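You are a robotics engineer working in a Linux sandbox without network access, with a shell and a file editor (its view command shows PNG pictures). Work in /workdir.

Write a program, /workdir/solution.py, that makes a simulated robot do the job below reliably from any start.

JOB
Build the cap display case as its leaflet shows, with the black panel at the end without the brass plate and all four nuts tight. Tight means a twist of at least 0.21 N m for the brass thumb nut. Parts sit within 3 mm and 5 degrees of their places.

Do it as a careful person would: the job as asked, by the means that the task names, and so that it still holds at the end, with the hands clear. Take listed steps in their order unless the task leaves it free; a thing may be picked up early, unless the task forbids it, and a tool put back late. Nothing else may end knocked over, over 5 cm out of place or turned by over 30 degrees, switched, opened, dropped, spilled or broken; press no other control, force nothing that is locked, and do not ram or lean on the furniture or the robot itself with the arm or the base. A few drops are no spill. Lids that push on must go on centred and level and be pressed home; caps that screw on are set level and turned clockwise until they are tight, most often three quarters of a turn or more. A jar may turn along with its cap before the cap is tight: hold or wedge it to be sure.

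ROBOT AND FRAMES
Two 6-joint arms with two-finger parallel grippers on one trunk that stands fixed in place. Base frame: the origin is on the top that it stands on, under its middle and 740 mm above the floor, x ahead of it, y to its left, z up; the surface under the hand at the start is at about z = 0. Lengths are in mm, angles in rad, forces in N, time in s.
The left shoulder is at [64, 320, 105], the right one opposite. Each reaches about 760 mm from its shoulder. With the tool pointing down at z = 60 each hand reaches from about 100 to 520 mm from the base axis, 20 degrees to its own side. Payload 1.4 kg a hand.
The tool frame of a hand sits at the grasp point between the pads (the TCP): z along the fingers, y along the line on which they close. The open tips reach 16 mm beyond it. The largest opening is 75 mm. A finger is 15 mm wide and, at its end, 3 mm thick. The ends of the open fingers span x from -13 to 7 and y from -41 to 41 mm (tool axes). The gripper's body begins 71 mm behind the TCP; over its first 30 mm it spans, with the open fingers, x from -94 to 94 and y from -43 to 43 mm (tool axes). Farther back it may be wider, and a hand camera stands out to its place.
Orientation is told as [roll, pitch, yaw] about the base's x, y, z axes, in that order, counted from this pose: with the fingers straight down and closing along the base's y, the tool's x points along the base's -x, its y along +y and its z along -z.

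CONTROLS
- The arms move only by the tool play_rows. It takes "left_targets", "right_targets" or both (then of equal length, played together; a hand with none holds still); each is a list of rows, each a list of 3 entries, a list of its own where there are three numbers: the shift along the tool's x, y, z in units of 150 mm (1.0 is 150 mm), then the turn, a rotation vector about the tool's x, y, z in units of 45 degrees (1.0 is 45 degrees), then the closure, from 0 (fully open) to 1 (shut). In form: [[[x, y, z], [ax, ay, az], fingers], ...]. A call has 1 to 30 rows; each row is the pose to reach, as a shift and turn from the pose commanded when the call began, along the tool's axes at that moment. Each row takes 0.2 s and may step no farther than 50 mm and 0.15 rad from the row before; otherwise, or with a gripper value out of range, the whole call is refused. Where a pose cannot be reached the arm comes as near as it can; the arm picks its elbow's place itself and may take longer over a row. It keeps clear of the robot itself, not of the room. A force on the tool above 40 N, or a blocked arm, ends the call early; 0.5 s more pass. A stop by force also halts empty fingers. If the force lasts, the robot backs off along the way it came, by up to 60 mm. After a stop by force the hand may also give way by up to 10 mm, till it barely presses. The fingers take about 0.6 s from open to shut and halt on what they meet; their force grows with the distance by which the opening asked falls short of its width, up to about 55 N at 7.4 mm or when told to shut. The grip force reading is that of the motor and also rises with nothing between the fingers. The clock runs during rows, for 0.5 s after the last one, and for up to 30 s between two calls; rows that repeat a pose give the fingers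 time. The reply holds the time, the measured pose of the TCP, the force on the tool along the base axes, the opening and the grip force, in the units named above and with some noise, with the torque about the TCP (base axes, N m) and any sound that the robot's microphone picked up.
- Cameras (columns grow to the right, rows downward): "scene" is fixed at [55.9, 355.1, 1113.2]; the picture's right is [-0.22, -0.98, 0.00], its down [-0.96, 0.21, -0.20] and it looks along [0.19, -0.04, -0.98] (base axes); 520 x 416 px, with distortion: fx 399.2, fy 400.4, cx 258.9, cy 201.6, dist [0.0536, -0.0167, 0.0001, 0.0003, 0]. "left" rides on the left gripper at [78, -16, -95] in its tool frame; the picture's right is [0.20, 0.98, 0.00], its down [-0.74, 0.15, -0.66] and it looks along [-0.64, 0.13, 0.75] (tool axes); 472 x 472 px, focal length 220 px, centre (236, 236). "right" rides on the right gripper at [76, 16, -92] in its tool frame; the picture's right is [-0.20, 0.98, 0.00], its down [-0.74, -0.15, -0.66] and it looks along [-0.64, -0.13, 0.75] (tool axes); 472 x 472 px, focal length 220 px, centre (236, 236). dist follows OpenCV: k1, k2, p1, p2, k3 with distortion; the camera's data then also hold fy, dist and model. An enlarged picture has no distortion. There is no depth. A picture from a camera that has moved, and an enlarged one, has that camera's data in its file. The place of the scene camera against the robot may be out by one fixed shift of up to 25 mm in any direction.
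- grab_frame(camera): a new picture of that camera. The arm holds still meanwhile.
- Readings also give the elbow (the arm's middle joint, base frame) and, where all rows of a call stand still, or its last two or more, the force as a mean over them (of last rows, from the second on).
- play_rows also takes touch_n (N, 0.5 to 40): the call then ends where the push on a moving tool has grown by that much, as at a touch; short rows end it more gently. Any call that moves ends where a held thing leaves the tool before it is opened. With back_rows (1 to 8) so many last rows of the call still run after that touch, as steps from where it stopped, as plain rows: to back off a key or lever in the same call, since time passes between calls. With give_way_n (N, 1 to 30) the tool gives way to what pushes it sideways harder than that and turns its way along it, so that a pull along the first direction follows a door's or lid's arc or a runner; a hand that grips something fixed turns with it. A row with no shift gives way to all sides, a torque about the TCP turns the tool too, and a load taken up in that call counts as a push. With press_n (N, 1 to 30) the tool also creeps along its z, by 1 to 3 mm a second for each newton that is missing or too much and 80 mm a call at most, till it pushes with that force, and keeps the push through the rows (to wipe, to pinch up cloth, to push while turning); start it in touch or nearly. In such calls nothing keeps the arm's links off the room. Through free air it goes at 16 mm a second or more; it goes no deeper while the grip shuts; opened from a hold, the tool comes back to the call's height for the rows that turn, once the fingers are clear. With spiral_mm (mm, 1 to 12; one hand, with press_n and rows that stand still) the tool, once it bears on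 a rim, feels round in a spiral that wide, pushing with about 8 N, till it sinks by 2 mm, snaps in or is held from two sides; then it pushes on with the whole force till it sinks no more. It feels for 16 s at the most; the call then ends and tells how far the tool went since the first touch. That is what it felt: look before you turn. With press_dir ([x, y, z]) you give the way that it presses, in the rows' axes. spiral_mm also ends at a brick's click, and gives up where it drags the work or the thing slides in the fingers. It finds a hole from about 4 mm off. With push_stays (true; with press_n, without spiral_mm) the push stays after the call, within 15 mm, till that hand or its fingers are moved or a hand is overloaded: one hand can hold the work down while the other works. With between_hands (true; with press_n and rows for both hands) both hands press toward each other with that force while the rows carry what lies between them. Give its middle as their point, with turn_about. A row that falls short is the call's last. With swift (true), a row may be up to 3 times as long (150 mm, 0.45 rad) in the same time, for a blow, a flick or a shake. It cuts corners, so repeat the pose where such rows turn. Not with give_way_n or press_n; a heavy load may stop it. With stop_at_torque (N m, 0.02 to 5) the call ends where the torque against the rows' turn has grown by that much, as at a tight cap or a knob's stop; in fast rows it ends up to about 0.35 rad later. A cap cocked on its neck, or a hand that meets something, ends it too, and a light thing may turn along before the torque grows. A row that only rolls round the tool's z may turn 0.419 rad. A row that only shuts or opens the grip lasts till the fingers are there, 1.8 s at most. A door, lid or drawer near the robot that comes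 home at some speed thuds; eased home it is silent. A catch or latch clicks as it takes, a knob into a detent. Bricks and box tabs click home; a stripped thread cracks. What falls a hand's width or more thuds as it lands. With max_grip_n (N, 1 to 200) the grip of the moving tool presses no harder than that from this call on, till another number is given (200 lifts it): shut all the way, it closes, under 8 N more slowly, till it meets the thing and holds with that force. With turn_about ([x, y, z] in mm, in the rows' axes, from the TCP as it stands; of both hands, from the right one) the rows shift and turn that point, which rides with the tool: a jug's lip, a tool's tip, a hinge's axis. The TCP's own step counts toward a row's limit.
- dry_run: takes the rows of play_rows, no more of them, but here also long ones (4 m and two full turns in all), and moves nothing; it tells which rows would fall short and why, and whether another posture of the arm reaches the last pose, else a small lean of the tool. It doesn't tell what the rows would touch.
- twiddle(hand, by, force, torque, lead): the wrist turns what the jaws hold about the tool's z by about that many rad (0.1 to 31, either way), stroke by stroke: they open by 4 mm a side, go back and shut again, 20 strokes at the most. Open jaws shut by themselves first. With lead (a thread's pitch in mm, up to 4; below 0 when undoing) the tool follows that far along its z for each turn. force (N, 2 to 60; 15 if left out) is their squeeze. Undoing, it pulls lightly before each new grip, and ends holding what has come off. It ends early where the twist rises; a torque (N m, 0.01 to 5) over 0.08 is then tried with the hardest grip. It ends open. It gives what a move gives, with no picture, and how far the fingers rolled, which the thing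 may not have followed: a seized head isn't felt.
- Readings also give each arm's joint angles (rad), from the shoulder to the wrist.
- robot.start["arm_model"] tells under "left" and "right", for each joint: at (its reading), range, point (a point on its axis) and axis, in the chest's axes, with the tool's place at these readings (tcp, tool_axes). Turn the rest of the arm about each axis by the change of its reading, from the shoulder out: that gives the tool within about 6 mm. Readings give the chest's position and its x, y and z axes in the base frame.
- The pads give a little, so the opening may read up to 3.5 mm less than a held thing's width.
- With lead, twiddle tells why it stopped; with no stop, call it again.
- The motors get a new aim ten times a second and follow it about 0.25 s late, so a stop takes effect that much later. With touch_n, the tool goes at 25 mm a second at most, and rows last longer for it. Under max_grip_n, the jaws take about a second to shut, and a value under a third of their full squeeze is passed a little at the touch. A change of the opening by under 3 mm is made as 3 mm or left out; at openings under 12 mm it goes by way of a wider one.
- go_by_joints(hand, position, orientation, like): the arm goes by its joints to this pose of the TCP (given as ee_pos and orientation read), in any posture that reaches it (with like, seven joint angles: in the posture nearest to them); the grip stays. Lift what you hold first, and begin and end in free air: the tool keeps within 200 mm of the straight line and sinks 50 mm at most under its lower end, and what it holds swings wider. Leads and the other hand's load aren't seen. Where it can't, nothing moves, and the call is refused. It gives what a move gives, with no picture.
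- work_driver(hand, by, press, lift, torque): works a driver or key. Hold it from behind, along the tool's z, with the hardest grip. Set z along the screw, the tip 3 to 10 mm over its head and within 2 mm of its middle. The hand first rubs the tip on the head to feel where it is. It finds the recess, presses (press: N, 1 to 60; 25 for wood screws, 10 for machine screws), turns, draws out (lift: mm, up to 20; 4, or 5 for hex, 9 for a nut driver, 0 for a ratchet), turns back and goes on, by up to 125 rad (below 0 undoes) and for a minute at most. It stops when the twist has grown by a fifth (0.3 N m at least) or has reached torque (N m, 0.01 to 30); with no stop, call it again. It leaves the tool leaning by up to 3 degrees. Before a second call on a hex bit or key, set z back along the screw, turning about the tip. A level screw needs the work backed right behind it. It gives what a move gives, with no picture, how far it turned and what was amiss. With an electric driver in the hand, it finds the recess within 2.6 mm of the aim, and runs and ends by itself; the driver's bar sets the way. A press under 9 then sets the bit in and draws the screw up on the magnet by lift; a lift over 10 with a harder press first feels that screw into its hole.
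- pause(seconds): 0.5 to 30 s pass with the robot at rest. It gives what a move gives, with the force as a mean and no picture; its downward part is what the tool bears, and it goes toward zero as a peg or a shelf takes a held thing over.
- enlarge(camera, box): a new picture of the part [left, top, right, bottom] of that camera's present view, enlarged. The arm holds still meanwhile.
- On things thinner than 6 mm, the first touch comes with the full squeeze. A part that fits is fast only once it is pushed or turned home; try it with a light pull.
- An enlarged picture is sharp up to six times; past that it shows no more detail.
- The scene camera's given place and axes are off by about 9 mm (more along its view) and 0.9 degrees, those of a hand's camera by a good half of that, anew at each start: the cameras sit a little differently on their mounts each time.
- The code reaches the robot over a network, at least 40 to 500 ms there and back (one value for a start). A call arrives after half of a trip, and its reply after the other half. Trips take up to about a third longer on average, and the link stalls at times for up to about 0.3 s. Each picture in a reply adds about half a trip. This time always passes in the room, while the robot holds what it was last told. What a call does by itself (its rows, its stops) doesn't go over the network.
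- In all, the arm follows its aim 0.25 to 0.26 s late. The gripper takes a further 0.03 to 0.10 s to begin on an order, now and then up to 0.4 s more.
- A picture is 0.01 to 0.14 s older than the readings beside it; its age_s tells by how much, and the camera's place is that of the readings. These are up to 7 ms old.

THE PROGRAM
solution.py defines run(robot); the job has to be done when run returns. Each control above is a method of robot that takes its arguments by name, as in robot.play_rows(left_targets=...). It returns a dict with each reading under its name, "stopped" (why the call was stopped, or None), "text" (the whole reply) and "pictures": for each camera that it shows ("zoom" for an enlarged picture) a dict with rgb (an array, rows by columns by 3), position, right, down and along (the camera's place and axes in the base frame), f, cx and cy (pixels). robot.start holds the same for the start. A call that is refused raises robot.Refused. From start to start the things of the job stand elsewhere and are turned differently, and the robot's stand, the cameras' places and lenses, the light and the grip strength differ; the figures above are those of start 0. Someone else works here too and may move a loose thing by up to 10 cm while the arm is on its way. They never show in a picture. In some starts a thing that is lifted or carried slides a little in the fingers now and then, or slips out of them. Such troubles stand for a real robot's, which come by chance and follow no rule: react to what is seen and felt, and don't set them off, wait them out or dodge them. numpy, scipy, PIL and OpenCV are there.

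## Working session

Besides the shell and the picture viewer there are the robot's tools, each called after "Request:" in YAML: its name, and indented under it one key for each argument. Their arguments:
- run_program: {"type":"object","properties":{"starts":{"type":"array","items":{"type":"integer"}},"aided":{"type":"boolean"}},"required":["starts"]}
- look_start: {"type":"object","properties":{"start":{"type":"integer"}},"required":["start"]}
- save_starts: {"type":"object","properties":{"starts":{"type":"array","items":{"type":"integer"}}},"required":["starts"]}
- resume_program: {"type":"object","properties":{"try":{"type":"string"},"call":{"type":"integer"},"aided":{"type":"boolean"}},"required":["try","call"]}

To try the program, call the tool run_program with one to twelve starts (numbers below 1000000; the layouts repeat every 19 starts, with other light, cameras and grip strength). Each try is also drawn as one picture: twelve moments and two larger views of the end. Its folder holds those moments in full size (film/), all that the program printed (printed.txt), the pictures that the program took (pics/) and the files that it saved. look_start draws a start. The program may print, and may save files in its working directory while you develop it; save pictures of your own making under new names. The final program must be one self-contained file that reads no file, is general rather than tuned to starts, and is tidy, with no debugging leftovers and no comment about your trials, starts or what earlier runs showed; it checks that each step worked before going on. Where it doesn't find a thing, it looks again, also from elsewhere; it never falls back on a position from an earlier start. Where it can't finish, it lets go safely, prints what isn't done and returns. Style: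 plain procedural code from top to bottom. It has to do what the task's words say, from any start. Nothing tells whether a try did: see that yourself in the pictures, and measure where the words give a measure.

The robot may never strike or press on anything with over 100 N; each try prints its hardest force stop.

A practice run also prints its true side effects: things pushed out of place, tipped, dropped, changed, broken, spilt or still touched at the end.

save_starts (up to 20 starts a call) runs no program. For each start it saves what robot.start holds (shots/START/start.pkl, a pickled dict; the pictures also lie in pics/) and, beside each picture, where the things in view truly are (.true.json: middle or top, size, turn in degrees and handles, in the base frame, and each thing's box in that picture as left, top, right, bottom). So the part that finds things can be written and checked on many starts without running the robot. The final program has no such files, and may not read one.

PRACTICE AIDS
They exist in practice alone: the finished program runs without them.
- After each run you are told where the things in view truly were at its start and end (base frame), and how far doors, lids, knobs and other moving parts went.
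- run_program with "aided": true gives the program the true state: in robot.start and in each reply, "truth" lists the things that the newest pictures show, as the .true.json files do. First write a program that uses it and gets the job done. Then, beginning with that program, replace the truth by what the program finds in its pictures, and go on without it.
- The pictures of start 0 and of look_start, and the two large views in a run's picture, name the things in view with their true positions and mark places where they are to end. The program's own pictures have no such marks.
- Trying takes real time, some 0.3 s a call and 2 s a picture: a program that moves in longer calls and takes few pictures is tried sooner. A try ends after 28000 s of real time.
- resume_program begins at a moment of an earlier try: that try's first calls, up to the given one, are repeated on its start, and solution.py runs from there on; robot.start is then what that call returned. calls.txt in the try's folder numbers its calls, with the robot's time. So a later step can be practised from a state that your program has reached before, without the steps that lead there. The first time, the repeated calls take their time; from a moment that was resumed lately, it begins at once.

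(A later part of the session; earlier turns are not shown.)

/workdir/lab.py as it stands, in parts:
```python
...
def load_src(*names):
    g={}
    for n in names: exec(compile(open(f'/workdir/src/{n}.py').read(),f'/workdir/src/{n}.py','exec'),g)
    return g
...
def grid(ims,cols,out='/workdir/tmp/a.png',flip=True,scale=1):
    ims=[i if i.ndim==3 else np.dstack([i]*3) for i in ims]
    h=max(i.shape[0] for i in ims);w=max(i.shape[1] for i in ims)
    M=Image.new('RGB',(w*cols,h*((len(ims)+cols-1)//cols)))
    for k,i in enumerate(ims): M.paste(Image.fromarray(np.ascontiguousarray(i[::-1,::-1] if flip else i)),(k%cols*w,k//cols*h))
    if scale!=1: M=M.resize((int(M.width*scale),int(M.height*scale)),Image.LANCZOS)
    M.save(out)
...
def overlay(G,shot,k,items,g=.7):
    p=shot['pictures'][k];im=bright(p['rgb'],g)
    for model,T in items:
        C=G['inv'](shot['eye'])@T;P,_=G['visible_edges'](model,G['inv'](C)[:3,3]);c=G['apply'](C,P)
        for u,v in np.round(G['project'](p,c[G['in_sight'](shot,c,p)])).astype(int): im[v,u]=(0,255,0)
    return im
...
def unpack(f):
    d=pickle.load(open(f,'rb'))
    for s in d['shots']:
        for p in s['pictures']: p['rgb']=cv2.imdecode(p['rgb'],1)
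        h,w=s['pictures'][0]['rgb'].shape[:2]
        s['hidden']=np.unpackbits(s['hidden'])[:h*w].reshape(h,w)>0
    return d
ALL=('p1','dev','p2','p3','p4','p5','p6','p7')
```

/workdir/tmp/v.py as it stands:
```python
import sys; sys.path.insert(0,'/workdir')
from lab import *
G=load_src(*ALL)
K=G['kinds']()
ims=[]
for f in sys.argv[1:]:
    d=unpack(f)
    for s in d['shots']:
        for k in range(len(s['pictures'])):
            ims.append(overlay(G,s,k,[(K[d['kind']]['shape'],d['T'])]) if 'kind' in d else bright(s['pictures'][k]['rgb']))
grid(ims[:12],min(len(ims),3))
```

```bash
cd /workdir; awk '/STEP 4 /{p=1} /STEP 16/{p=0} p' runs/027_start7/out.txt | grep -v "lower\|STIR\|stroke [0-9]\|lifted\|gripped\|corner\|swept\|pushed" | cut -c1-200 | head -130
```

```text
[493] STEP 4 setting the plinth ready
[494] plinth [  0.     0.   -13.37  66.06  92.83   0.  ] [-58.09 -88.09] 13.435820190952782
[494] drag (35.0, 0, 35) [-58.09 -88.09] tilt 0.0 0.2209701964641968
[500] hover plinth [343.7 205.1  -0.2] d [ 0. -0.  0.] [-0.8  0.8 -0.2] yaw -0.4 lean [-0. -0.] agree 0.93 err[ 1. -1.]
[530] locate plinth [290.  121.3   0.3] d [-0.4  0.1  3.3] [ 2.9 -1.   0.3] yaw -6.6 lean [0.1 0.4] agree 0.40 err[0. 0.]
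[545] locate plinth [290.2 121.2  -0.5] d [ 0.   0.1 -1.1] [-5.2  2.1 -0.5] yaw -4.9 lean [ 0.1 -0. ] agree 0.67 err[0. 1.]
[545] plinth [  0.     0.   -17.83  -5.57  24.05   0.  ] [-7.7   1.49] 17.92217411711179
[545] drag (-146.0, -98.0, 118) [ 44.49 -65.41] tilt 10.00000000000005 0.014026992662776072
[552] hover plinth [289.9 119.6   0. ] d [-0.  -0.   0.2] [-0.1 -1.6  0. ] yaw -4.8 lean [-0.  0.] agree 0.90 err[0. 2.]
[581] locate plinth [306.   91.2   0.7] d [ 0.   0.  -2.2] [ 3.  -4.2  0.7] yaw 9.2 lean [ 0. -0.] agree 0.54 err[ 1. -0.]
[581] plinth [ 0.    0.   -3.74  3.09 -8.76  0.  ] [-9.46 12.31] 3.7574508255056025
[581] drag (35.0, 0, 35) [-9.46 12.31] tilt 8.537736462515939e-07 0.2688110698300503
[588] hover plinth [305.4  90.3   0. ] d [-0.  -0.  -0.3] [-0.7 -0.8  0. ] yaw 8.9 lean [-0.  0.] agree 0.92 err[1. 1.]
[613] locate plinth [301.5 100.6  -0.5] d [0.1 0.  0.1] [ 2.8 -2.  -0.5] yaw 10.5 lean [ 0.  -0.1] agree 0.58 err[-1. -1.]
[613] plinth [ 0.    0.   -2.51  0.89  1.48  0.  ] [-3.58  1.32] 2.520200984592199
[613] drag (-146.0, -98.0, 118) [ 4.99 -7.05] tilt 10.000000000000012 -0.040072242927485124
[616] NOTE left hand out of reach, approached as far as the arm can row 14 (row 14: joint 4 at its end (1 is at the shoulder); short by 5.0 mm and 0.035 rad)
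[618] NOTE left hand out of reach, approached as far as the arm can row 2 (row 2: joint 4 at its end (1 is at the shoulder); short by 4.0 mm and 0.017 rad)
[621] hover plinth [300.9  98.    0. ] d [-0. -0. -0.] [-1.1 -2.4  0. ] yaw 10.5 lean [-0.  0.] agree 0.90 err[-0.  2.]
[642] locate plinth [302.8  94.4   0.1] d [-0.   0.   0.3] [0.5 0.1 0.1] yaw 12.5 lean [0. 0.] agree 0.73 err[-0.  1.]
[642] plinth [ 0.    0.   -0.53  0.76 -4.85  0.  ] [-2.48  5.16] 0.5281934830482918
[642] CHECKPOINT 5 real 517 s
[642] STEP 5 the cap block
[642] grasp cap block 0.25 tilt 45
[648] hover cap block [559.5 620.6   0.8] d [-0. -0.  0.] [ 0.4 -1.8  0.2] yaw -1.7 lean [-0.  0.] agree 0.53 err[-1.  2.]
[663] case_left plinth [303.2  95.7   0.9] d [-0.1 -0.1  0.1] [0.7 1.1 0.9] yaw 12.5 lean [-0.1  0.1] agree 0.57 err[-1.  0.]
[663] held cap block [336.   99.7  46.7] d [-0.8  2.2  0. ] [-1.5 -0.7 -2.8] yaw 12.4 lean [1.8 1.3] agree 0.56 err[-1.  1.]
[680] case_left plinth [302.6  95.3   0.8] d [-0.1 -0.   0.1] [-0.   0.9  0.8] yaw 12.5 lean [-0.   0.1] agree 0.74 err[-0.  0.]
[680] confirm cap block [336.  101.6  24.9] d [-0. -0.  0.] [-1.1 -0.1  0.9] yaw 12.5 lean [-0.  0.] agree 0.55 err[2. 2.]
[680] CHECKPOINT 6 real 550 s
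[680] STEP 6 a post
[680] grasp post 0.14 tilt 54
[686] hover post [245.5 574.5 139.9] d [0.1 0.  0.7] [-0.1 -0.5 -0.1] yaw 19.4 lean [-0.  -0.2] agree 0.87 err[-1. -0.]
[701] case_left plinth [302.6  94.   -0. ] d [ 0. -0. -0.] [-0.3 -0.4 -0. ] yaw 12.5 lean [-0. -0.] agree 0.79 err[-0.  2.]
[701] held post [465.5  29.3 296.9] d [-0.2  0.3  0. ] [0.4 0.2 0.7] yaw -77.7 lean [ 0.2 -0.3] agree 0.83 err[-0.  3.]
[722] case_left plinth [302.7  93.    0.2] d [ 0.  0. -0.] [-0.5 -1.4  0.2] yaw 12.4 lean [ 0. -0.] agree 0.65 err[-0.  3.]
[722] confirm post [466.5  26.5 144.8] d [ 0.1 -0.1  0.3] [ 3.7 -0.8  0.8] yaw -77.2 lean [-0.1  0.1] agree 0.84 err[-0.  4.]
[722] CHECKPOINT 7 real 595 s
[722] STEP 7 a post
[722] grasp post -0.04 tilt 51
[729] hover post [224.3 634.8 139.2] d [-0.   0.   0.5] [ 1.3 -1.4  0.1] yaw 20.3 lean [ 0.  -0.2] agree 0.70 err[-0. -1.]
[742] case_left plinth [302.2  96.3  -0.1] d [-0.   0.1 -0.1] [-0.2  2.  -0.1] yaw 12.4 lean [0.1 0. ] agree 0.29 err[ 0. -0.]
[742] held post [137.2 156.1 294.1] d [-0.2 -0.6 -1.3] [ 1.6 -1.3  0.5] yaw -78.8 lean [0. 1.] agree 0.82 err[1. 3.]
[766] case_left plinth [303.2  94.8   0.7] d [ 0.1  0.1 -0.3] [0.4 0.3 0.7] yaw 12.2 lean [ 0.1 -0. ] agree 0.56 err[-1.  1.]
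[766] confirm post [138.5 157.5 142.5] d [ 0.2 -0.   0.1] [ 1.  -0.8 -1.5] yaw -77.4 lean [-0.2 -0. ] agree 0.77 err[0. 3.]
[766] CHECKPOINT 8 real 650 s
[766] STEP 8 a post
[766] grasp post 0.26 tilt 42
[773] hover post [305.5 594.4 139.9] d [-0.1 -0.   0.8] [-0.2 -1.5 -0.3] yaw 19.4 lean [ 0.1 -0.2] agree 0.90 err[0. 1.]
[786] case_left plinth [302.7  94.4   0. ] d [-0. -0.  0.] [-0.1 -0.1  0. ] yaw 12.5 lean [-0.  0.] agree 0.91 err[-0.  2.]
[786] held post [423.3 221.9 297.6] d [ 0.5 -0.2  1.5] [-0.4 -0.1  2.6] yaw 13.9 lean [ 0.  -0.3] agree 0.79 err[-0.  1.]
[805] case_left plinth [302.5  95.9  -0. ] d [ 0. -0.  0.] [ 0.   1.5 -0. ] yaw 12.5 lean [-0. -0.] agree 0.74 err[0. 0.]
[805] confirm post [425.2 221.1 144.1] d [-0.1  0.  -0. ] [ 0.9 -0.7  0.1] yaw 12.5 lean [-0.   0.1] agree 0.77 err[0. 2.]
[805] CHECKPOINT 9 real 687 s
[805] STEP 9 a post
[805] grasp post 0.26 tilt 39
[811] hover post [283.5 655.5 140.6] d [ 0.2 -0.   0.9] [-0.1 -0.3 -0.4] yaw 19.8 lean [-0.1 -0.3] agree 0.85 err[ 0. -0.]
[826] case_left plinth [303.6  93.    1.2] d [-0.  0. -0.] [ 0.4 -1.6  1.2] yaw 12.5 lean [-0.  0.] agree 0.86 err[-1.  3.]
[826] held post [179.9 -32.3 293.5] d [-0.  -0.7 -0.3] [-0.9 -0.6 -1.1] yaw -77.8 lean [-0.1  0.7] agree 0.82 err[ 1. -0.]
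[849] case_left plinth [302.8  93.5   1. ] d [-0. -0. -0.] [-0.3 -0.9  1. ] yaw 12.4 lean [-0.  0.] agree 0.76 err[-0.  2.]
[849] confirm post [179.6 -31.3 144.5] d [-0.   0.  -0.1] [-1.8 -1.5  0.5] yaw -77.6 lean [ 0. -0.] agree 0.78 err[ 2. -0.]
[849] CHECKPOINT 10 real 741 s
[849] STEP 10 the short panel
[850] grasp short panel 0.14 tilt 32
[857] hover short panel [294.7 364.7 127.2] d [-1.4 -0.  -0.4] [-0.2 -0.6  0. ] yaw 9.0 lean [ 0.5 -2.8] agree 0.95 err[1. 0.]
[869] case_left plinth with posts [303.   93.7   0.6] d [-0.1  0.  -0.1] [ 0.  -0.8  0.6] yaw 12.3 lean [0.  0.1] agree 0.72 err[-1.  2.]
[874] case_right plinth with posts [298.9  94.9  -2.3] d [-0.2  0.2  0.3] [-3.7  1.3 -2.3] yaw 12.8 lean [0.2 0.2] agree 0.81 err[3. 1.]
[874] held short panel [159.5  61.9 268.2] d [0.1 0.  0.1] [ 0.1 -0.3 -3.1] yaw -77.7 lean [-0.1 -0.2] agree 0.88 err[0. 1.]
[874] own [ 0.55 -0.55  4.03]
[896] case_left plinth with posts [303.   94.    0.2] d [-0.1 -0.1 -0.2] [ 0.1 -0.5  0.2] yaw 12.3 lean [-0.2  0.1] agree 0.74 err[-0.  2.]
[896] confirm short panel [159.7  63.1 142.9] d [-0.1 -0.   0. ] [-0.3 -0.5 -0.1] yaw -77.5 lean [0.1 0.1] agree 0.93 err[0. 1.]
[896] CHECKPOINT 11 real 791 s
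[896] STEP 11 the black panel
[896] grasp black panel 0.05 tilt 48
[903] hover black panel [287.8 401.8 129. ] d [-0.3 -0.   0. ] [-1.4 -1.3 -0.2] yaw 9.2 lean [ 0.5 -3.4] agree 0.79 err[ 1. -1.]
[916] case_left plinth with posts [302.4  93.4   1. ] d [ 0.1 -0.1  0. ] [-0.6 -0.9  1. ] yaw 12.5 lean [-0.  -0.1] agree 0.70 err[0. 3.]
[921] case_right plinth with posts [299.3  94.8  -2.4] d [-0.1  0.2  0.2] [-3.3  1.1 -2.4] yaw 12.7 lean [0.1 0.2] agree 0.78 err[3. 1.]
[921] held black panel [447.3 124.  268.6] d [-0.   0.1 -0. ] [ 2.1  0.7 -2.9] yaw -77.6 lean [-0.2 -0.2] agree 0.89 err[-0.  1.]
[921] own [-0.12  0.01  1.71]
[951] case_left plinth with posts [302.3  93.8   0.2] d [ 0.  -0.1 -0.1] [-0.7 -0.6  0.2] yaw 12.3 lean [-0.1 -0. ] agree 0.71 err[0. 2.]
[951] confirm black panel [445.2 125.6 143.1] d [-0.   0.  -0.1] [ 0.4 -0.2  0.1] yaw -77.6 lean [ 0. -0.] agree 0.76 err[0. 3.]
[951] CHECKPOINT 12 real 845 s
[951] STEP 12 a long panel
[951] grasp long panel 0.05 tilt 56
[958] hover long panel [283.  439.6 126.8] d [ 1.9  0.  -0.1] [ 0.1 -1.8 -0.1] yaw 9.2 lean [ 0.4 -2.3] agree 0.93 err[1. 1.]
[970] case_left plinth with posts [303.9  94.    1.2] d [-0.2 -0.   0. ] [ 1.  -0.7  1.2] yaw 12.5 lean [-0.   0.2] agree 0.66 err[-1.  2.]
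[975] case_right plinth with posts [299.5  94.3  -2.2] d [-0.2  0.1 -0. ] [-3.2  0.6 -2.2] yaw 12.5 lean [0.1 0.2] agree 0.67 err[3. 1.]
[975] held long panel [324.8  -2.8 270.4] d [ 0.5 -0.5  0.2] [ 0.6 -0.1 -0.6] yaw 12.6 lean [-0.6 -0.2] agree 0.90 err[-1.  1.]
[975] own [-0.61  0.44  0.92]
[1008] case_left plinth with posts [303.2  94.8   0.2] d [-0.2 -0.   0.2] [0.4 0.3 0.2] yaw 12.7 lean [-0.1  0.2] agree 0.68 err[-1.  1.]
[1008] confirm long panel [324.1  -1.9 144.5] d [ 0.2  0.1 -0.1] [-0.  -0.6  1.5] yaw 12.4 lean [ 0.2 -0.1] agree 0.89 err[1. 1.]
[1008] CHECKPOINT 13 real 899 s
[1008] STEP 13 a long panel
[1008] grasp long panel 0.12 tilt 40
[1015] hover long panel [276.7 480.3 126. ] d [-0.   0.  -0.1] [-0.1  0.6  0. ] yaw 9.2 lean [ 0.5 -2.4] agree 0.62 err[ 1. -3.]
[1034] case_left plinth with posts [303.3  95.3   0.7] d [-0.1 -0.   0. ] [0.6 0.8 0.7] yaw 12.5 lean [-0.   0.1] agree 0.74 err[-1.  0.]
[1039] case_right plinth with posts [299.3  94.8  -1.4] d [ 0.  -0.1  0.3] [-3.3  1.1 -1.4] yaw 12.7 lean [-0.1 -0.1] agree 0.62 err[3. 1.]
[1039] held long panel [279.3 189.1 269.9] d [-0.1  0.5 -0.1] [-1.8  0.1 -1.1] yaw 12.1 lean [0.3 0.2] agree 0.91 err[1. 1.]
[1039] own [1.57 0.12 0.44]
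[1071] case_left plinth with posts [301.8  95.   -0.2] d [ 0. -0. -0.] [-0.9  0.8 -0.2] yaw 12.5 lean [-0. -0.] agree 0.72 err[1. 1.]
[1071] confirm long panel [282.5 190.7 144.7] d [ 0.1 -0.3 -0.3] [1.  0.4 1.7] yaw 12.2 lean [-0.2 -0.2] agree 0.89 err[-1.  1.]
[1071] CHECKPOINT 14 real 952 s
[1071] STEP 14 the lid
[1073] grasp lid 0.27 tilt 25
[1079] hover lid [ 351.8 -154.3   -0.3] d [0.  0.  0.2] [ 1.2 -0.6 -0.8] yaw 6.9 lean [-0.   0.1] agree 0.93 err[-1. -0.]
[1092] case_right plinth with posts [304.3  95.2   3.3] d [ 0.1  0.  -0.1] [1.6 0.4 3.3] yaw 12.4 lean [ 0.  -0.1] agree 0.33 err[-2.  1.]
[1092] held lid [302.7  98.2 166.4] d [-0.7  1.9 -0.7] [1.6 2.4 1.1] yaw 11.7 lean [2.3 1.2] agree 0.51 err[-3. -4.]
[1109] PECK (-0.3, 0, 0)
[1117] PECK (-1.8, 0, 0)
[1125] PECK (1.2, 0, 0)
[1140] PECK (-0.6, 1.2, 0)
[1158] PECK (-0.6, -1.2, 0)
[1158] AGAIN it does not go on
[1166] case_right plinth with posts [306.8  96.2   2. ] d [ 0.1  0.2 -0.3] [4.2 0.9 2. ] yaw 12.2 lean [ 0.2 -0.1] agree 0.36 err[-4. -0.]
[1166] held lid [303.7  92.6 162.3] d [-0.3  0.9  0.4] [ 0.2 -0.9  0. ] yaw 12.6 lean [0.9 0.8] agree 0.61 err[-2. -3.]
[1175] PECK (-0.3, 0, 0)
[1189] PECK (-1.8, 0, 0)
[1199] PECK (1.2, 0, 0)
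[1218] PECK (-0.6, 1.2, 0)
[1237] PECK (-0.6, -1.2, 0)
[1237] AGAIN it does not go on
[1251] case_right plinth with posts [302.1  91.2   0.6] d [ 0.1  0.1 -0.4] [-1.4 -3.   0.6] yaw 12.1 lean [ 0.1 -0.1] agree 0.37 err[-3.  1.]
[1251] held lid [299.8  89.8 164.4] d [-0.1 -0.5  0.3] [-3.1 -1.3 -1.3] yaw 12.5 lean [-0.7  0.5] agree 0.26 err[ 3. -0.]
[1279] case_right plinth with posts [305.6  90.7   0.9] d [ 0.   0.2 -0.4] [ 1.9 -4.3  0.9] yaw 12.0 lean [ 0.2 -0. ] agree 0.36 err[-6.  1.]
[1279] confirm lid [298.7  95.5 143.3] d [-0.1 -0.3  0.4] [-3.8  1.9 -0.7] yaw 12.9 lean [-0.3  0. ] agree 0.89 err[ 3. -4.]
[1291] locate lid [301.4  91.8 144.8] d [-0.4 -0.   0. ] [-2.  -2.3  0.8] yaw 12.5 lean [-0.1  0.4] agree 0.74 err[0. 0.]
[1291] CHECKPOINT 15 real 1298 s
[1291] STEP 15 a nut
[1292] stroke [ 40.    -6.06  21.44 -88.56]
[1298] hover nut [369.2  56.1 147.3] d [ 0. -0. -0.] [-0.8 -6.2  0.1] yaw -8.6 lean [-0. -0.] agree 0.90 err[-0.  1.]
```

```bash
cd /workdir; awk '/STEP 15/{p=1} /STEP 17/{p=0} p' runs/027_start7/out.txt | grep -v "lower\|STIR\|stroke [0-9]\|lifted\|corner\|swept\|pushed\|PECK" | cut -c1-200 | head -70; python3 tmp/v.py runs/027_start7/k1092_case_right_plinth.pkl runs/027_start7/k1092_held_lid.pkl
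```

```text
[1291] STEP 15 a nut
[1292] stroke [ 40.    -6.06  21.44 -88.56]
[1298] hover nut [369.2  56.1 147.3] d [ 0. -0. -0.] [-0.8 -6.2  0.1] yaw -8.6 lean [-0. -0.] agree 0.90 err[-0.  1.]
[1301] gripped 25.2 [ 0.05 -0.15 -0.41  0.45 -0.97  0.07]
[1309] case_left case [302.   89.3   0.5] d [-0.1 -0.  -0.1] [-1.9 -4.9  0.5] yaw 12.4 lean [-0.1  0.1] agree 0.49 err[-2.  2.]
[1312] case_right case [298.2  91.9  -2.6] d [-0.3  0.2  0. ] [-5.  -1.5 -2.6] yaw 12.5 lean [0.1 0.3] agree 0.62 err[ 1. -0.]
[1312] held nut [467.1  30.4 164.7] d [0.2 0.9 0. ] [ 0.5  0.1 -1.3] yaw 0.0 lean [ 1.  -0.3] agree 0.38 err[-2.  1.]
[1312] own [-1.39  3.5   1.36]
[1361] AGAIN it does not go on
[1366] case_left case [302.1  89.4   0.3] d [-0.  -0.  -0.1] [-1.8 -4.8  0.3] yaw 12.4 lean [-0.  0.] agree 0.48 err[-3.  2.]
[1369] case_right case [299.1  94.   -3.4] d [-0.2  0.2  0. ] [-3.8  0.4 -3.4] yaw 12.5 lean [0.1 0.2] agree 0.59 err[ 0. -2.]
[1369] held nut [465.4  31.1 170.5] d [-0.   0.7  0. ] [-0.5  1.3  0.1] yaw 0.3 lean [0.4 0.1] agree 0.34 err[-2.  0.]
[1369] own [-1.73  0.42  0.21]
[1441] AGAIN it does not go on
[1448] case_left case [301.7  88.7   0.4] d [-0.1 -0.  -0.1] [-2.4 -5.4  0.4] yaw 12.3 lean [-0.1  0.1] agree 0.49 err[-1.  3.]
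[1451] case_right case [298.7  93.8  -3.3] d [-0.2  0.2  0.1] [-4.1  0.3 -3.3] yaw 12.5 lean [0.1 0.2] agree 0.60 err[ 2. -2.]
[1451] held nut [466.2  32.8 164.5] d [-0.1  0.6  0. ] [-0.1  0.9 -0.5] yaw 0.2 lean [0.5 0. ] agree 0.36 err[-2.  1.]
[1451] own [-1.99  0.2   0.71]
[1495] AGAIN it does not go on
[1495] TROUBLE it does not go on
[1525] locate case [300.   90.4   0.6] d [-0.1  0.1 -0.6] [-3.6 -3.3  0.6] yaw 11.9 lean [0.1 0.1] agree 0.66 err[0. 1.]
[1538] locate nut [252.5  32.9 147. ] d [ 0.  -0.  -0.2] [-2.  -2.7  0.3] yaw 12.4 lean [-0. -0.] agree 0.98 err[-0.  0.]
[1547] locate nut [229.2 126.3 146.6] d [ 0.  0. -0.] [-4.4 -2.5 -0.2] yaw 12.6 lean [ 0. -0.] agree 0.78 err[0. 1.]
[1557] locate nut [365.9  55.8 147.4] d [-0.  -0.  -0.2] [-3.3 -0.8  0.1] yaw -8.8 lean [-0.  0.] agree 0.92 err[0. 1.]
[1567] locate nut [344.5 153.  148. ] d [ 0.  -0.  -2.4] [1.6 6.  1.2] yaw 130.2 lean [ 0. -0.] agree 0.97 err[1. 1.]
[1569] stroke [ 40.    -6.83  20.67 -89.33]
[1575] hover nut [366.1  54.7 147.3] d [-0. -0. -0.] [ 0.4 -1.1  0.1] yaw -8.6 lean [-0.  0.] agree 0.91 err[-0.  2.]
[1585] gripped 24.8 [-0.02 -0.09  0.09 -0.85  0.15 -0.34]
[1595] case_left case [301.1  89.7   1. ] d [-0.2 -0.   0. ] [ 0.9 -1.   1. ] yaw 11.9 lean [-0.   0.2] agree 0.46 err[-0.  2.]
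[1598] case_right case [296.9  90.8  -2.2] d [-0.3  0.2  0.3] [-3.   1.  -2.2] yaw 12.2 lean [0.1 0.3] agree 0.63 err[4. 1.]
[1598] held nut [462.6  25.4 163.1] d [ 0.2 -0.5 -0. ] [-2.1  0.1 -1.8] yaw 0.4 lean [-0.5 -0.1] agree 0.57 err[1. 1.]
[1598] own [ 0.54  0.56 -0.01]
[1613] captive 1.1975313765195297 [[ 1.31  0.17  5.59]
 [ 0.44 -0.61  5.32]
 [ 0.63 -0.45  5.92]]
[1730] tight 6.15 [0.12 0.16 0.21 0.25 0.39 0.57] 26.2
[1735] case_left case [301.2  89.5   0.7] d [-0.  0. -0.] [ 1.  -1.2  0.7] yaw 11.9 lean [-0.  0.] agree 0.50 err[-1.  1.]
[1735] confirm nut [462.2  25.3 147.4] d [-0. -0.  0.] [-0.9  0.6  0.2] yaw 0.0 lean [-0.  0.] agree 0.88 err[2. 0.]
[1735] CHECKPOINT 16 real 2014 s
[1735] STEP 16 a nut
[1735] stroke [ 25.     0.78  42.03 -67.97]
[1740] hover nut [346.2 152.6 147.3] d [ 0. -0.  0.] [1.7 0.4 0.1] yaw -25.8 lean [-0.  0.] agree 0.94 err[-0.  1.]
[1743] gripped 26.9 [-0.07  0.05  0.09  0.03 -0.43  0.3 ]
[1751] case_left case [300.2  90.9   0.5] d [ 0.  0. -0.] [0.2 0.4 0.5] yaw 11.9 lean [ 0. -0.] agree 0.56 err[ 0. -0.]
[1754] case_right case [296.   91.1  -0.1] d [0.1 0.1 0.4] [-3.8  1.5 -0.1] yaw 12.3 lean [ 0.1 -0.1] agree 0.51 err[ 4. -0.]
[1754] held nut [420.3 213.9 163.8] d [ 0.5 -1.   0. ] [-1.8 -3.1 -1.6] yaw 0.2 lean [-0.9 -0.6] agree 0.34 err[1. 4.]
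[1754] own [1.18 2.98 1.47]
[1792] captive 9.765746785540077 [[ 2.34  5.16  8.83]
 [ 0.37 -4.4   8.41]
 [ 0.32 -2.2   8.68]]
[1792] AGAIN the nut does not sit on its rod
[1797] case_left case [300.3  90.6   0.4] d [ 0.  0. -0.] [0.3 0.1 0.4] yaw 11.9 lean [ 0. -0.] agree 0.54 err[0. 0.]
[1800] case_right case [296.5  91.1  -0.1] d [ 0.1 -0.   0.4] [-3.4  1.4 -0.1] yaw 12.3 lean [ 0.  -0.1] agree 0.51 err[ 4. -0.]
[1800] held nut [420.7 213.9 167. ] d [-0.3  0.5  0. ] [-2.8 -2.7  0.4] yaw 0.0 lean [0.8 0.5] agree 0.34 err[4. 7.]
[1800] own [3.42 6.17 1.16]
[1850] AGAIN it does not go on
[1855] case_left case [300.   90.4   0.8] d [-0.   0.  -0.1] [-0.  -0.   0.8] yaw 11.9 lean [0. 0.] agree 0.52 err[1. 0.]
[1858] case_right case [296.4  91.2  -0. ] d [0.1 0.  0.4] [-3.4  1.5 -0. ] yaw 12.4 lean [ 0.  -0.1] agree 0.51 err[ 4. -0.]
[1858] held nut [421.2 215.5 167.6] d [0.  0.7 0. ] [-1.8 -2.2  0.4] yaw 0.4 lean [ 0.7 -0.3] agree 0.35 err[ 5. 10.]
[1858] own [1.78 4.22 1.7 ]
[1903] captive 2.3901503532885044 [[-0.66  2.83  5.39]
 [-1.21  0.51  5.58]
 [-1.2   0.96  5.51]]
[1913] NOTE heard thud
[1932] WIDTH 19.4
[1932] TROUBLE the nut is not in the fingers
[1950] locate case [299.8  90.8   1. ] d [0.1 0.2 0.1] [-0.1  0.5  1. ] yaw 12.0 lean [ 0.2 -0.1] agree 0.54 err[1. 0.]
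[1962] locate nut [251.9  32.3 147. ] d [-0.  -0.  -2.7] [-0.7 -0.5 -0. ] yaw 9.7 lean [-0. -0.] agree 0.97 err[0. 0.]
[1971] locate nut [230.2 125.7 146.9] d [ 0. -0.  0.] [ 0.8 -0.7  0.3] yaw 12.6 lean [-0. -0.] agree 0.70 err[-1.  0.]
[1972] stroke [ 25.     0.84  42.09 -67.91]
```

View /workdir/tmp/a.png

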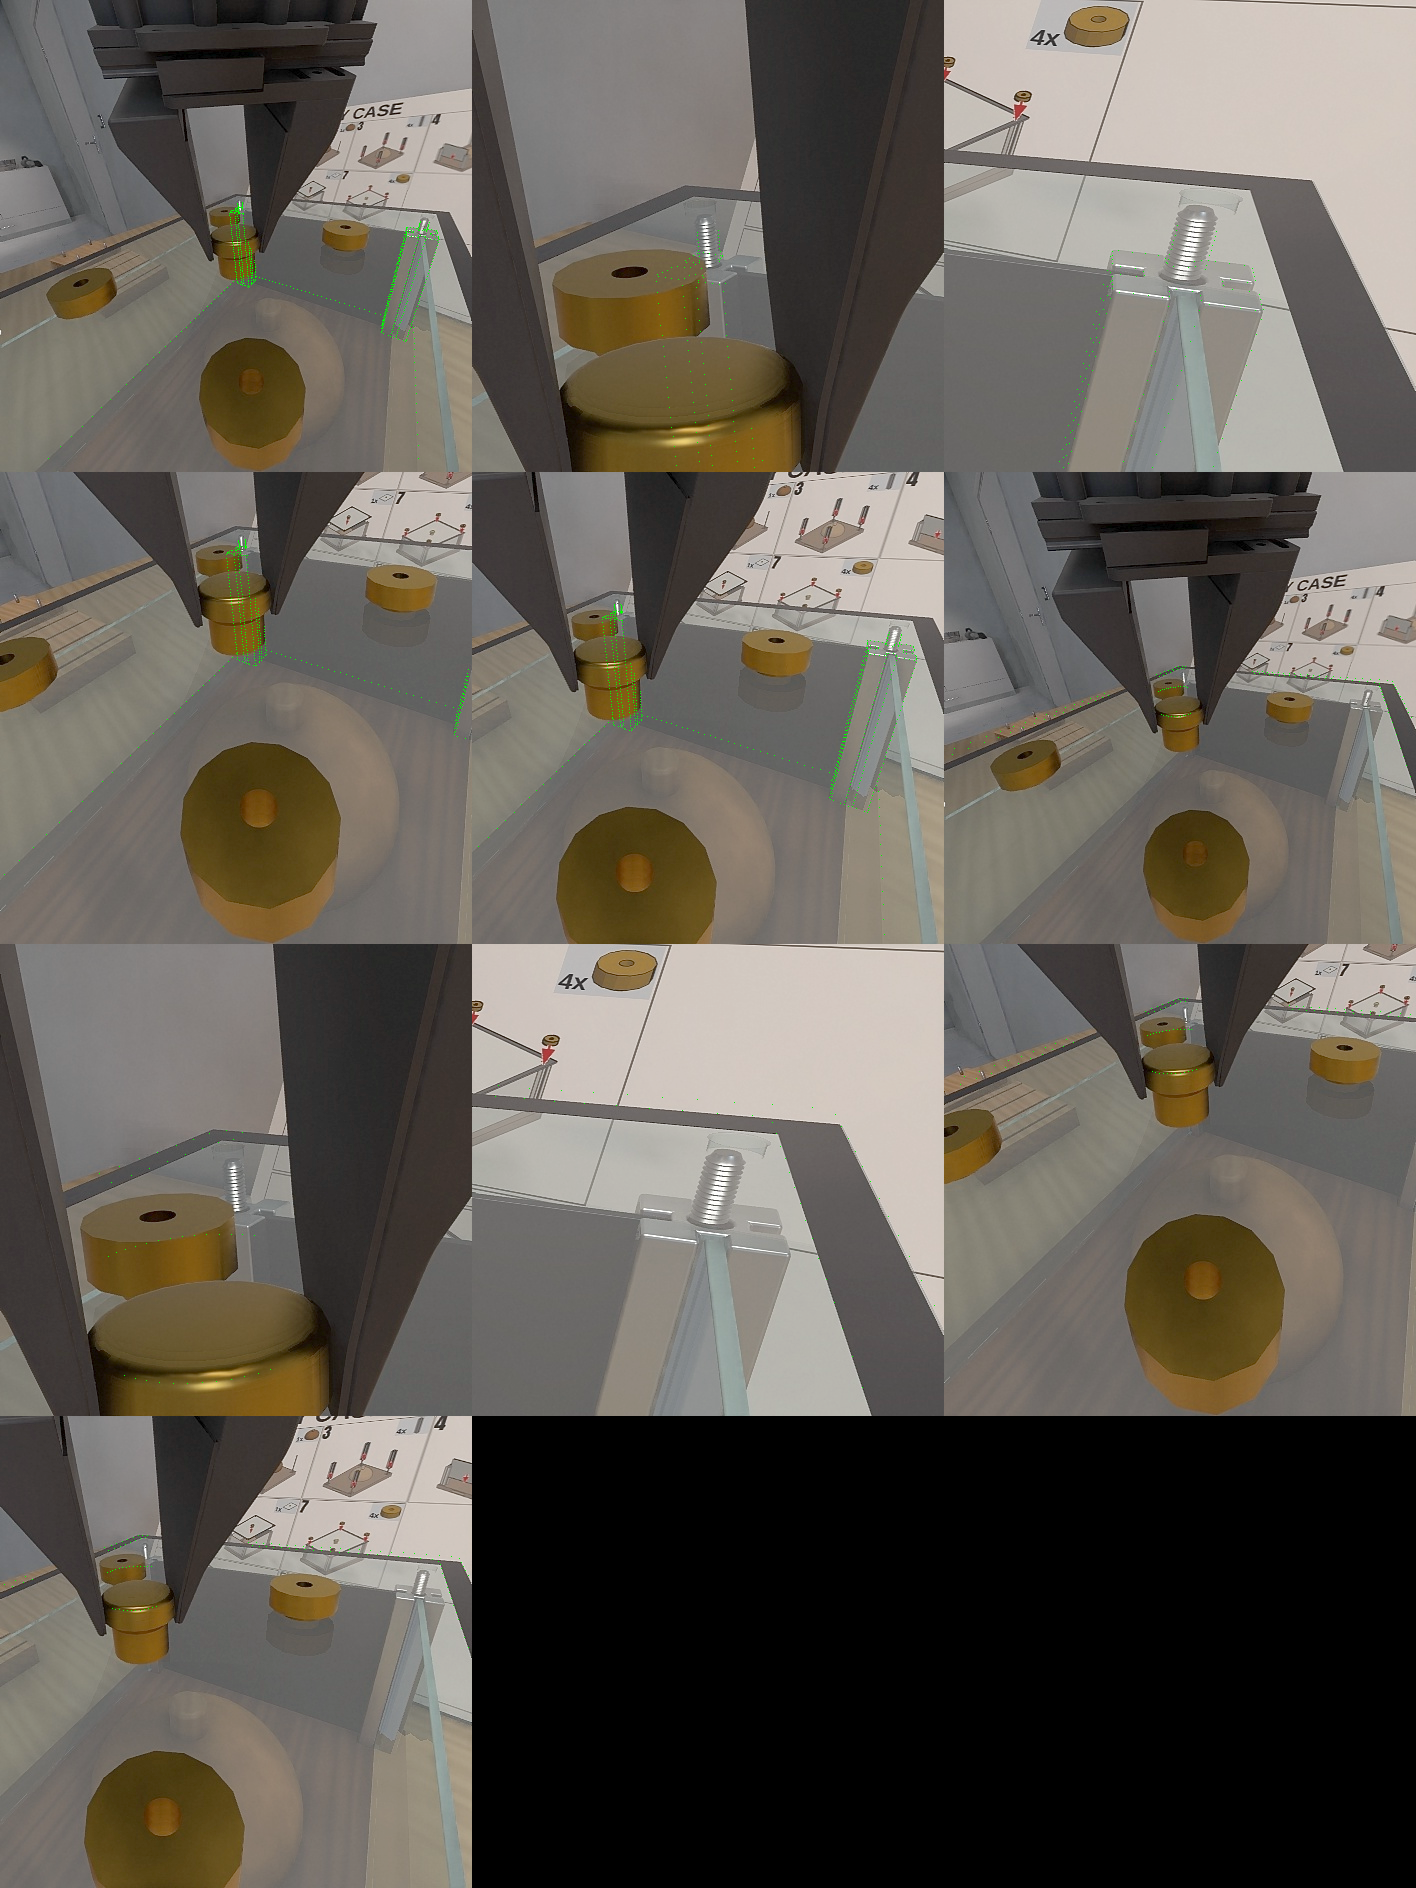

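```bash
cd /workdir; cat tmp/t2.py | head -30; python3 - <<'E'
import sys; sys.path.insert(0,'/workdir')
from lab import *
G=load_src(*ALL); K=G['kinds']()
ims=[]
for f in ['1312','1754','1858']:
    d=unpack(f'runs/027_start7/k{f}_held_nut.pkl')
    for s in d['shots']:
        print(len(s['pictures']), s['eye'][:3,3])
        ims.append(overlay(G,s,1,[(K['nut']['shape'],d['T'])]))
grid(ims,2,scale=1)
E
```

```text
import sys; sys.path.insert(0,'/workdir')
from lab import *
G=load_src(*ALL); globals().update(G)
ims=[]
def ov(s,k,items,z=2):
    p=s['pictures'][k];im=cv2.resize(bright(p['rgb']),None,fx=z,fy=z,interpolation=cv2.INTER_CUBIC)
    for model,T in items:
        C=inv(s['eye'])@T;P,_=visible_edges(model,inv(C)[:3,3]);c=apply(C,P)
        for u,v in np.round((project(p,c[in_sight(s,c,p)])+.5)*z-.5).astype(int): cv2.circle(im,(int(u),int(v)),1,(0,255,0),-1)
    return im
if __name__=='__main__':
  for n in (1201,1398):
    c=unpack(f'runs/026_start0/k{n:04d}_case_left_case.pkl'); h=unpack(f'runs/026_start0/k{n:04d}_held_nut.pkl')
    s=h['shots'][0]
    ims.append(ov(s,1,[(COVERED['shape'],c['guess']),(NUT['shape'],h['T'])])[300:,150:800])
  grid(ims,2)
3 [338.19  34.21 205.15]
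3 [ 191.22 -274.97  296.61]
3 [304.13 199.92 235.97]
3 [ 184.9  -275.72  298.56]
3 [309.05 207.07 239.73]
3 [ 184.73 -275.61  298.75]
```

View /workdir/tmp/a.png

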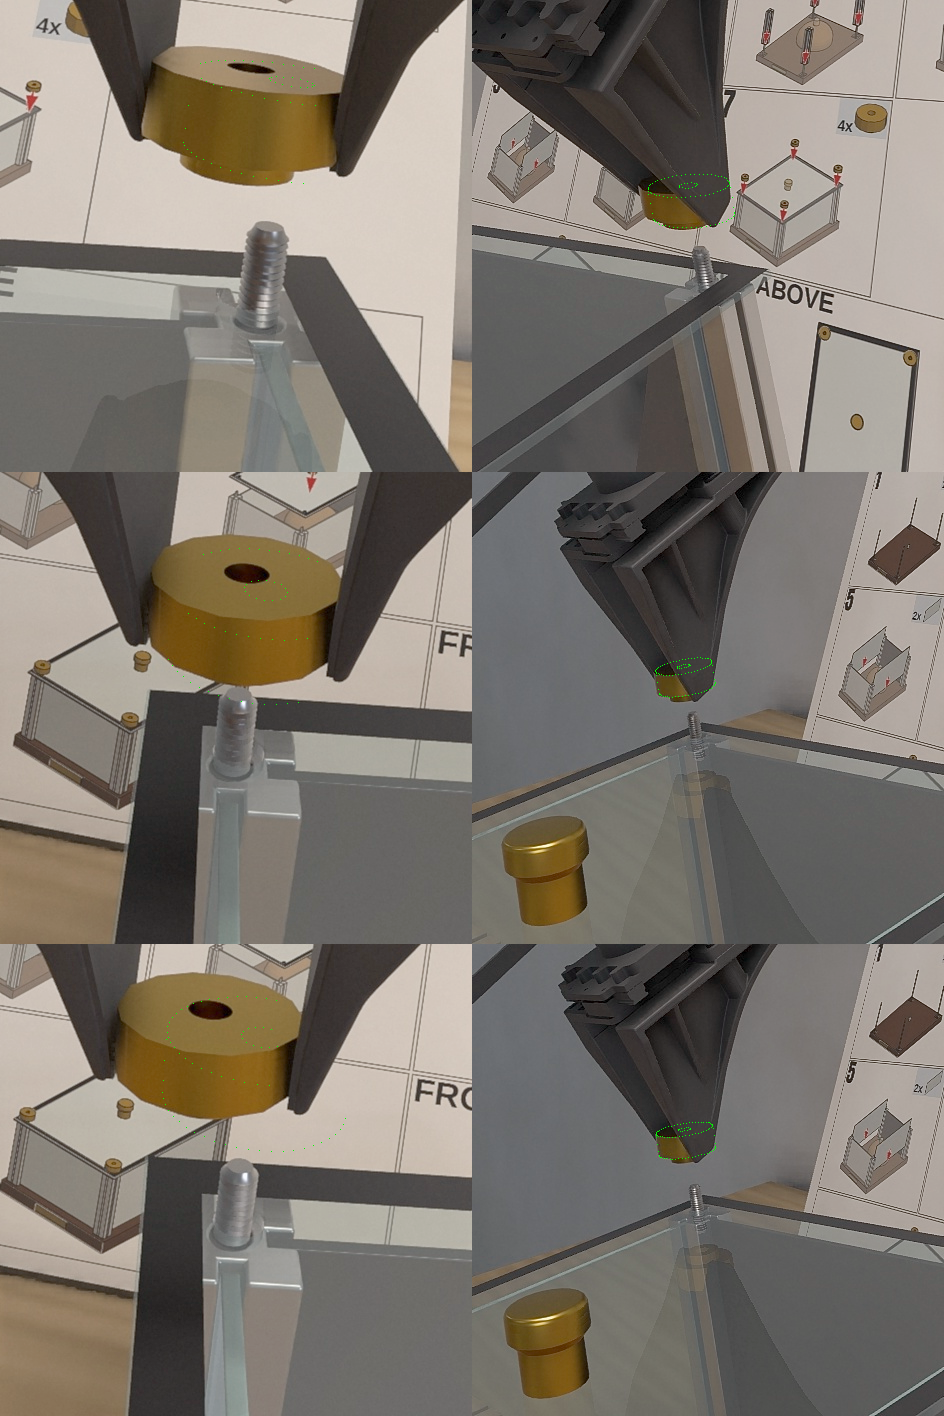

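```bash
cd /workdir; for s in 1 3 5 6 11 12; do echo "== $s"; awk '/STEP 15/{p=1} p' runs/027_start$s/out.txt | grep -A2 "held nut\|captive\|tight\|PECK" | grep -v "lower\|^--\|stroke\|case_\|confirm\|STIR" | tr '\n' ' ' | sed 's/\[[0-9]*\] held nut/\n/g' | sed 's/yaw.*agree/agree/; s/  */ /g' | cut -c1-330; echo; done
```

```text
== 1

 [467.4 30. 165.6] d [ 0.4 -0.5 0. ] [-0.3 -1.8 1.1] agree 0.51 err[-0. 0.] [1534] own [-0.56 1.26 0.23] [1542] captive 1.5877137147802454 [[ 0.5 -0.17 6.82] [-0.24 -1.51 7.23] [ 0.31 -0.63 7.08]] [1661] tight 6.19 [0.06 0.06 0.17 0.1 0.19 0.22 0.4 0.48] 24.9 
 [421.9 221.1 165.7] d [ 0.2 0. -0. ] [-1.1 -0.3 -0.4] agree 0.66 err[ 1. -0.] [1685] own [ 0.15 -0.02 -0.09] [1692] captive 1.1906553033661553 [[ 0.03 0.9 6.61] [-0.4 -0.21 6.6 ] [-0.36 0.33 6.59]] [1800] tight 6.23 [0.04 0.06 0.05 0.06 0.12 0.12 0.13 0.22 0.26 0.35 0.45 0.63] 25.3 
 [181.6 -34.4 167. ] d [-0.3 -0.4 -0. ] [-0.1 -0.5 0.1] agree 0.69 err[-1. 0.] [1826] own [-0.83 1.04 0.91] [1843] captive 1.3594323843913874 [[ 1.19 -0.24 5.77] [-0.14 -0.39 5.97] [ 0.51 -0.12 6.1 ]] [1980] tight 6.12 [0.04 0.02 0.05 0.08 0.08 0.15 0.27 0.22 0.32 0.37 0.43 0.49] 25.1 
 [137.9 156.6 166.9] d [-0.1 -1.7 -0. ] [ 0.3 -0.4 -0.2] agree 0.65 err[1. 0.] [2004] own [-1.1 0.04 0.41] [2012] captive 1.962711554366778 [[ 0.25 0.26 6.08] [-0.9 -0.6 4.75] [-0.4 0.35 5.55]] [2139] tight 5.94 [0.42 0.57] 26.0 

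== 3

 [463.9 28.4 165.1] d [ 0.5 -0.2 -0. ] [ 0.4 -0.9 0.4] agree 0.59 err[-0. 1.] [1241] own [-0.41 0.1 0.11] [1250] captive 1.8058173696145305 [[ 1.43 -0.03 5.9 ] [ 0.45 -1.53 6.1 ] [ 0.97 -0.72 6.2 ]] [1371] tight 6.23 [ 0. 0.12 -0.02 0.01 0.04 0.13 0.17 0.26 0.34 0.57] 24.9 
 [420.5 218.8 165.8] d [ 0.4 -0.2 -0. ] [-1.2 -0.3 0.1] agree 0.68 err[0. 0.] [1396] own [ 0.42 -0.06 -0.17] [1404] captive 1.2738302382422475 [[ 0.69 0.2 6.51] [ 0.96 -1.01 6.22] [ 0.6 -0.53 6.33]] [1514] tight 6.26 [ 0.07 0.07 0.04 0.08 0.1 0.13 0.19 0.2 0.17 -0.06 0.23 0.33 0.4 0.56] 25.2 
 [176.6 -32.5 166.1] d [ 0.1 -0.5 0. ] [-0.9 -0.2 -0.3] agree 0.80 err[ 1. -1.] [1538] own [-0.41 -0.05 0.13] [1546] captive 1.457920179202969 [[ 1.12 0.4 6.13] [-0.22 -0.11 5.88] [ 0.28 0.12 5.86]] [1688] tight 6.20 [0.06 0.05 0.06 0.08 0.09 0.16 0.14 0.24 0.34 0.4 0.49] 25.2 
 [135.2 158.5 169.3] d [ 0.1 -0.5 -0. ] [-0.6 -0.4 2. ] agree 0.64 err[ 1. -1.] [1714] own [ 0.29 -0.1 -0.12] [1720] captive 1.0342968190556836 [[0.81 0.67 6.63] [0.11 0.1 6.13] [0.92 0.74 5.97]] [1857] tight 6.12 [ 0.03 0.01 -0.01 0.03 -0.05 0.07 0.09 0.13 0.19 0.27 0.38 0.63] 25.2 

== 5

 [464.8 37.7 167.7] d [ 0.2 -0.3 -0. ] [ 0.1 0.4 -0.7] agree 0.59 err[ 2. -0.] [1228] own [-0.69 0.51 0.29] [1247] captive 1.522947052898513 [[ 0.65 -0.21 6.45] [-0.29 -1.4 6.41] [ 0.37 -0.65 6.59]] [1368] tight 6.23 [0.02 0.15 0.19 0.15 0.27 0.16 0.04 0.25 0.34 0.52] 25.0 
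 [421.2 228.1 165.6] d [-0.1 0. 0. ] [-1.1 0.3 0.3] agree 0.65 err[ 2. -0.] [1392] own [ 0.01 0.04 -0.01] [1397] captive 0.9534751770987413 [[-0.22 0.01 6.37] [-0.23 -0.93 6.19] [-0.14 -0.41 6.3 ]] [1507] tight 6.26 [ 0.03 0.01 -0.01 0.05 0.09 0.12 0.12 0.18 0.12 0.01 0.25 0.34 0.46 0.49] 25.2 
 [177.2 -24.9 165.7] d [ 0. -1. -0.] [ 0. 0.5 -0.2] agree 0.72 err[1. 0.] [1531] own [-0.82 -0.05 0.28] [1547] captive 1.3875147204238805 [[ 0.84 -0.07 5.72] [-0.47 -0.51 5.68] [ 0.11 -0.17 5.73]] [1691] tight 6.19 [0.28 0.38 0.51] 26.0 
 [135.4 166.8 165.6] d [ 0.3 -0.6 -0. ] [-1.2 0.9 -0.1] agree 0.66 err[ 2. -0.] [1715] own [ 0.45 -0.29 -0.29] [1725] captive 1.7740565342750392 [[ 0.46 0.76 6.36] [-0.34 -0.38 5.26] [ 0.14 0.28 6.72]] [1870] tight 6.21 [0.06 0.08 0.4 0.68] 25.1 

== 6

 [465.3 31.9 163.2] d [ 0.2 -0.4 -0. ] [ 0.1 -1.6 -0.9] agree 0.62 err[-0. 1.] [1097] own [-0.39 0.28 0.14] [1105] captive 1.6338900916960366 [[ 0.18 -0.23 5.94] [-0.43 -1.73 6.15] [ 0.03 -0.91 5.88]] [1223] tight 6.17 [0.08 0.09 0.12 0.14 0.28 0.31 0.48] 25.9 
 [421.2 223.8 165.8] d [ 0.1 -0.3 -0. ] [-0.7 -0.5 -0.6] agree 0.70 err[2. 0.] [1247] own [-0.05 0.03 0.02] [1252] captive 1.2580786774265589 [[-0.93 0.39 5.97] [-0.7 -0.66 5.31] [-0.91 -0.15 5.54]] [1361] tight 6.24 [0.05 0.03 0.06 0.04 0.1 0.11 0.2 0.25 0.25 0.05 0.23 0.36 0.5 ] 25.1 
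 [178.3 -33. 164.9] d [-0.1 -0.3 0. ] [-0.9 -0.5 -0.7] agree 0.81 err[-1. 2.] [1385] own [-0.24 0.72 0.52] [1392] captive 0.9627292082224534 [[ 1.34 -0.25 5.47] [ 0.53 -0.74 5.64] [ 0.84 -0.6 5.49]] [1536] tight 6.19 [0.34 0.43 0.53] 25.9 
 [134.3 159.6 166.3] d [-0. -0.2 -0. ] [-2.1 0. -0.3] agree 0.70 err[3. 1.] [1561] own [ 1.56 -0.38 -0.79] [1566] captive 1.6680244491189857 [[-0.71 0.67 5.57] [-1.89 -0.07 4.66] [-1.32 0.43 5.19]] [1710] tight 6.19 [0.36 0.39 0.54] 25.1 

== 11

 [464.9 27.8 165.7] d [ 0.4 -0.3 -0. ] [ 0.4 -2.2 -0.4] agree 0.59 err[-0. 1.] [1199] own [-0.85 0.06 0.28] [1209] captive 1.576214460556517 [[ 0.87 0.12 6.26] [ 0.21 -1.19 5.67] [ 0.71 -0.49 6.33]] [1335] tight 6.32 [ 0.03 0.06 0.03 0.07 0.03 0.18 0.19 0.17 -0.07 0.15 0.28 0.33 0.38 0.45 0.51] 25.3 
 [423.1 221.7 166.3] d [ 0.1 -0.1 0. ] [-0.1 -0.9 -0. ] agree 0.63 err[ 2. -0.] [1414] own [-0.4 -0.09 0.3 ] [1429] captive 1.5737909804451877 [[-0.2 0.66 6.33] [-0.56 -0.81 5.9 ] [-0.38 0.12 6.28]] [1539] tight 6.26 [0.06 0.04 0.02 0.05 0.07 0.11 0.16 0.19 0.19 0. 0.27 0.37 0.44 0.52] 25.3 
 [177.2 -31.7 164.8] d [-0.3 -0.2 -0. ] [ 0.2 -1.1 0.1] agree 0.68 err[-1. 1.] [1563] own [-0.51 0.69 0.73] [1573] captive 1.5970349789119167 [[ 0.98 0.15 5.88] [-0.28 -0.79 5.61] [ 0.5 -0.35 5.81]] [1716] tight 6.18 [0.46 0.72] 26.2 
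 [135.9 160.6 165.8] d [ 0. -0.3 -0. ] [-1.3 -0.6 -0.6] agree 0.70 err[2. 2.] [1740] own [ 0.7 -0.15 -0.5 ] [1745] captive 1.1312229930824025 [[-1.2 0.12 6.24] [-0.84 -0.68 5.52] [-0.93 -0.05 5.95]] [1888] tight 6.47 [0.04 0.06 0.17 0.26 0.37 0.38 0.56] 25.3 

== 12

 [467.7 29.4 163.8] d [-0.7 0.1 -0. ] [ 2.5 0.2 -0. ] agree 0.70 err[-0. -0.] [1112] own [-1.88 -0.14 0.32] [1130] captive 1.8094857121209271 [[ 1.52 -0.13 6.78] [ 0.84 -1.78 6.45] [ 0.95 -1.14 6.58]] [1253] tight 6.26 [0.02 0.06 0.08 0.18 0.12 0.02 0.03 0.21 0.34 0.41 0.35 0.62] 25.2 
 [423.7 222.2 167.5] d [ 0.4 -0.3 0. ] [-0.6 1. 1.3] agree 0.80 err[ 1. -0.] [1277] own [-0.22 -0.12 0.14] [1286] captive 2.0401212205048918 [[ 0.58 0.24 6.35] [ 0.22 -1.42 7.47] [ 0.23 -0.18 7.44]] [1391] tight 6.17 [0.06 0.05 0.11 0.13 0.22 0.27 0.36 0.43 0.64] 25.2 
 [177.8 -29.5 166. ] d [ 0.3 -0.1 0. ] [ 0.7 0.9 -0.3] agree 0.89 err[ 1. -1.] [1416] own [-0.55 0.14 0.26] [1431] captive 1.5096082702188949 [[ 1.28 0.65 6.53] [-0.14 0.24 6.24] [ 0.64 0.39 6.3 ]] [1570] tight 6.15 [0.07 0.15 0.23 0.23 0.35 0.35 0.43 0.57] 26.4 
 [139. 162.6 166.9] d [-0.1 -0.2 0. ] [ 0.3 -0.1 0.1] agree 0.80 err[2. 0.] [1596] own [-0.11 -0.01 0.01] [1601] captive 1.2394671673320443 [[ 0.55 -0.23 6.91] [-0.56 -0.76 6.85] [ 0.11 -0.04 6.71]] [1717] tight 5.79 [0.11 0.11 0.14 0.19 0.31 0.39 0.48] 25.2 
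```

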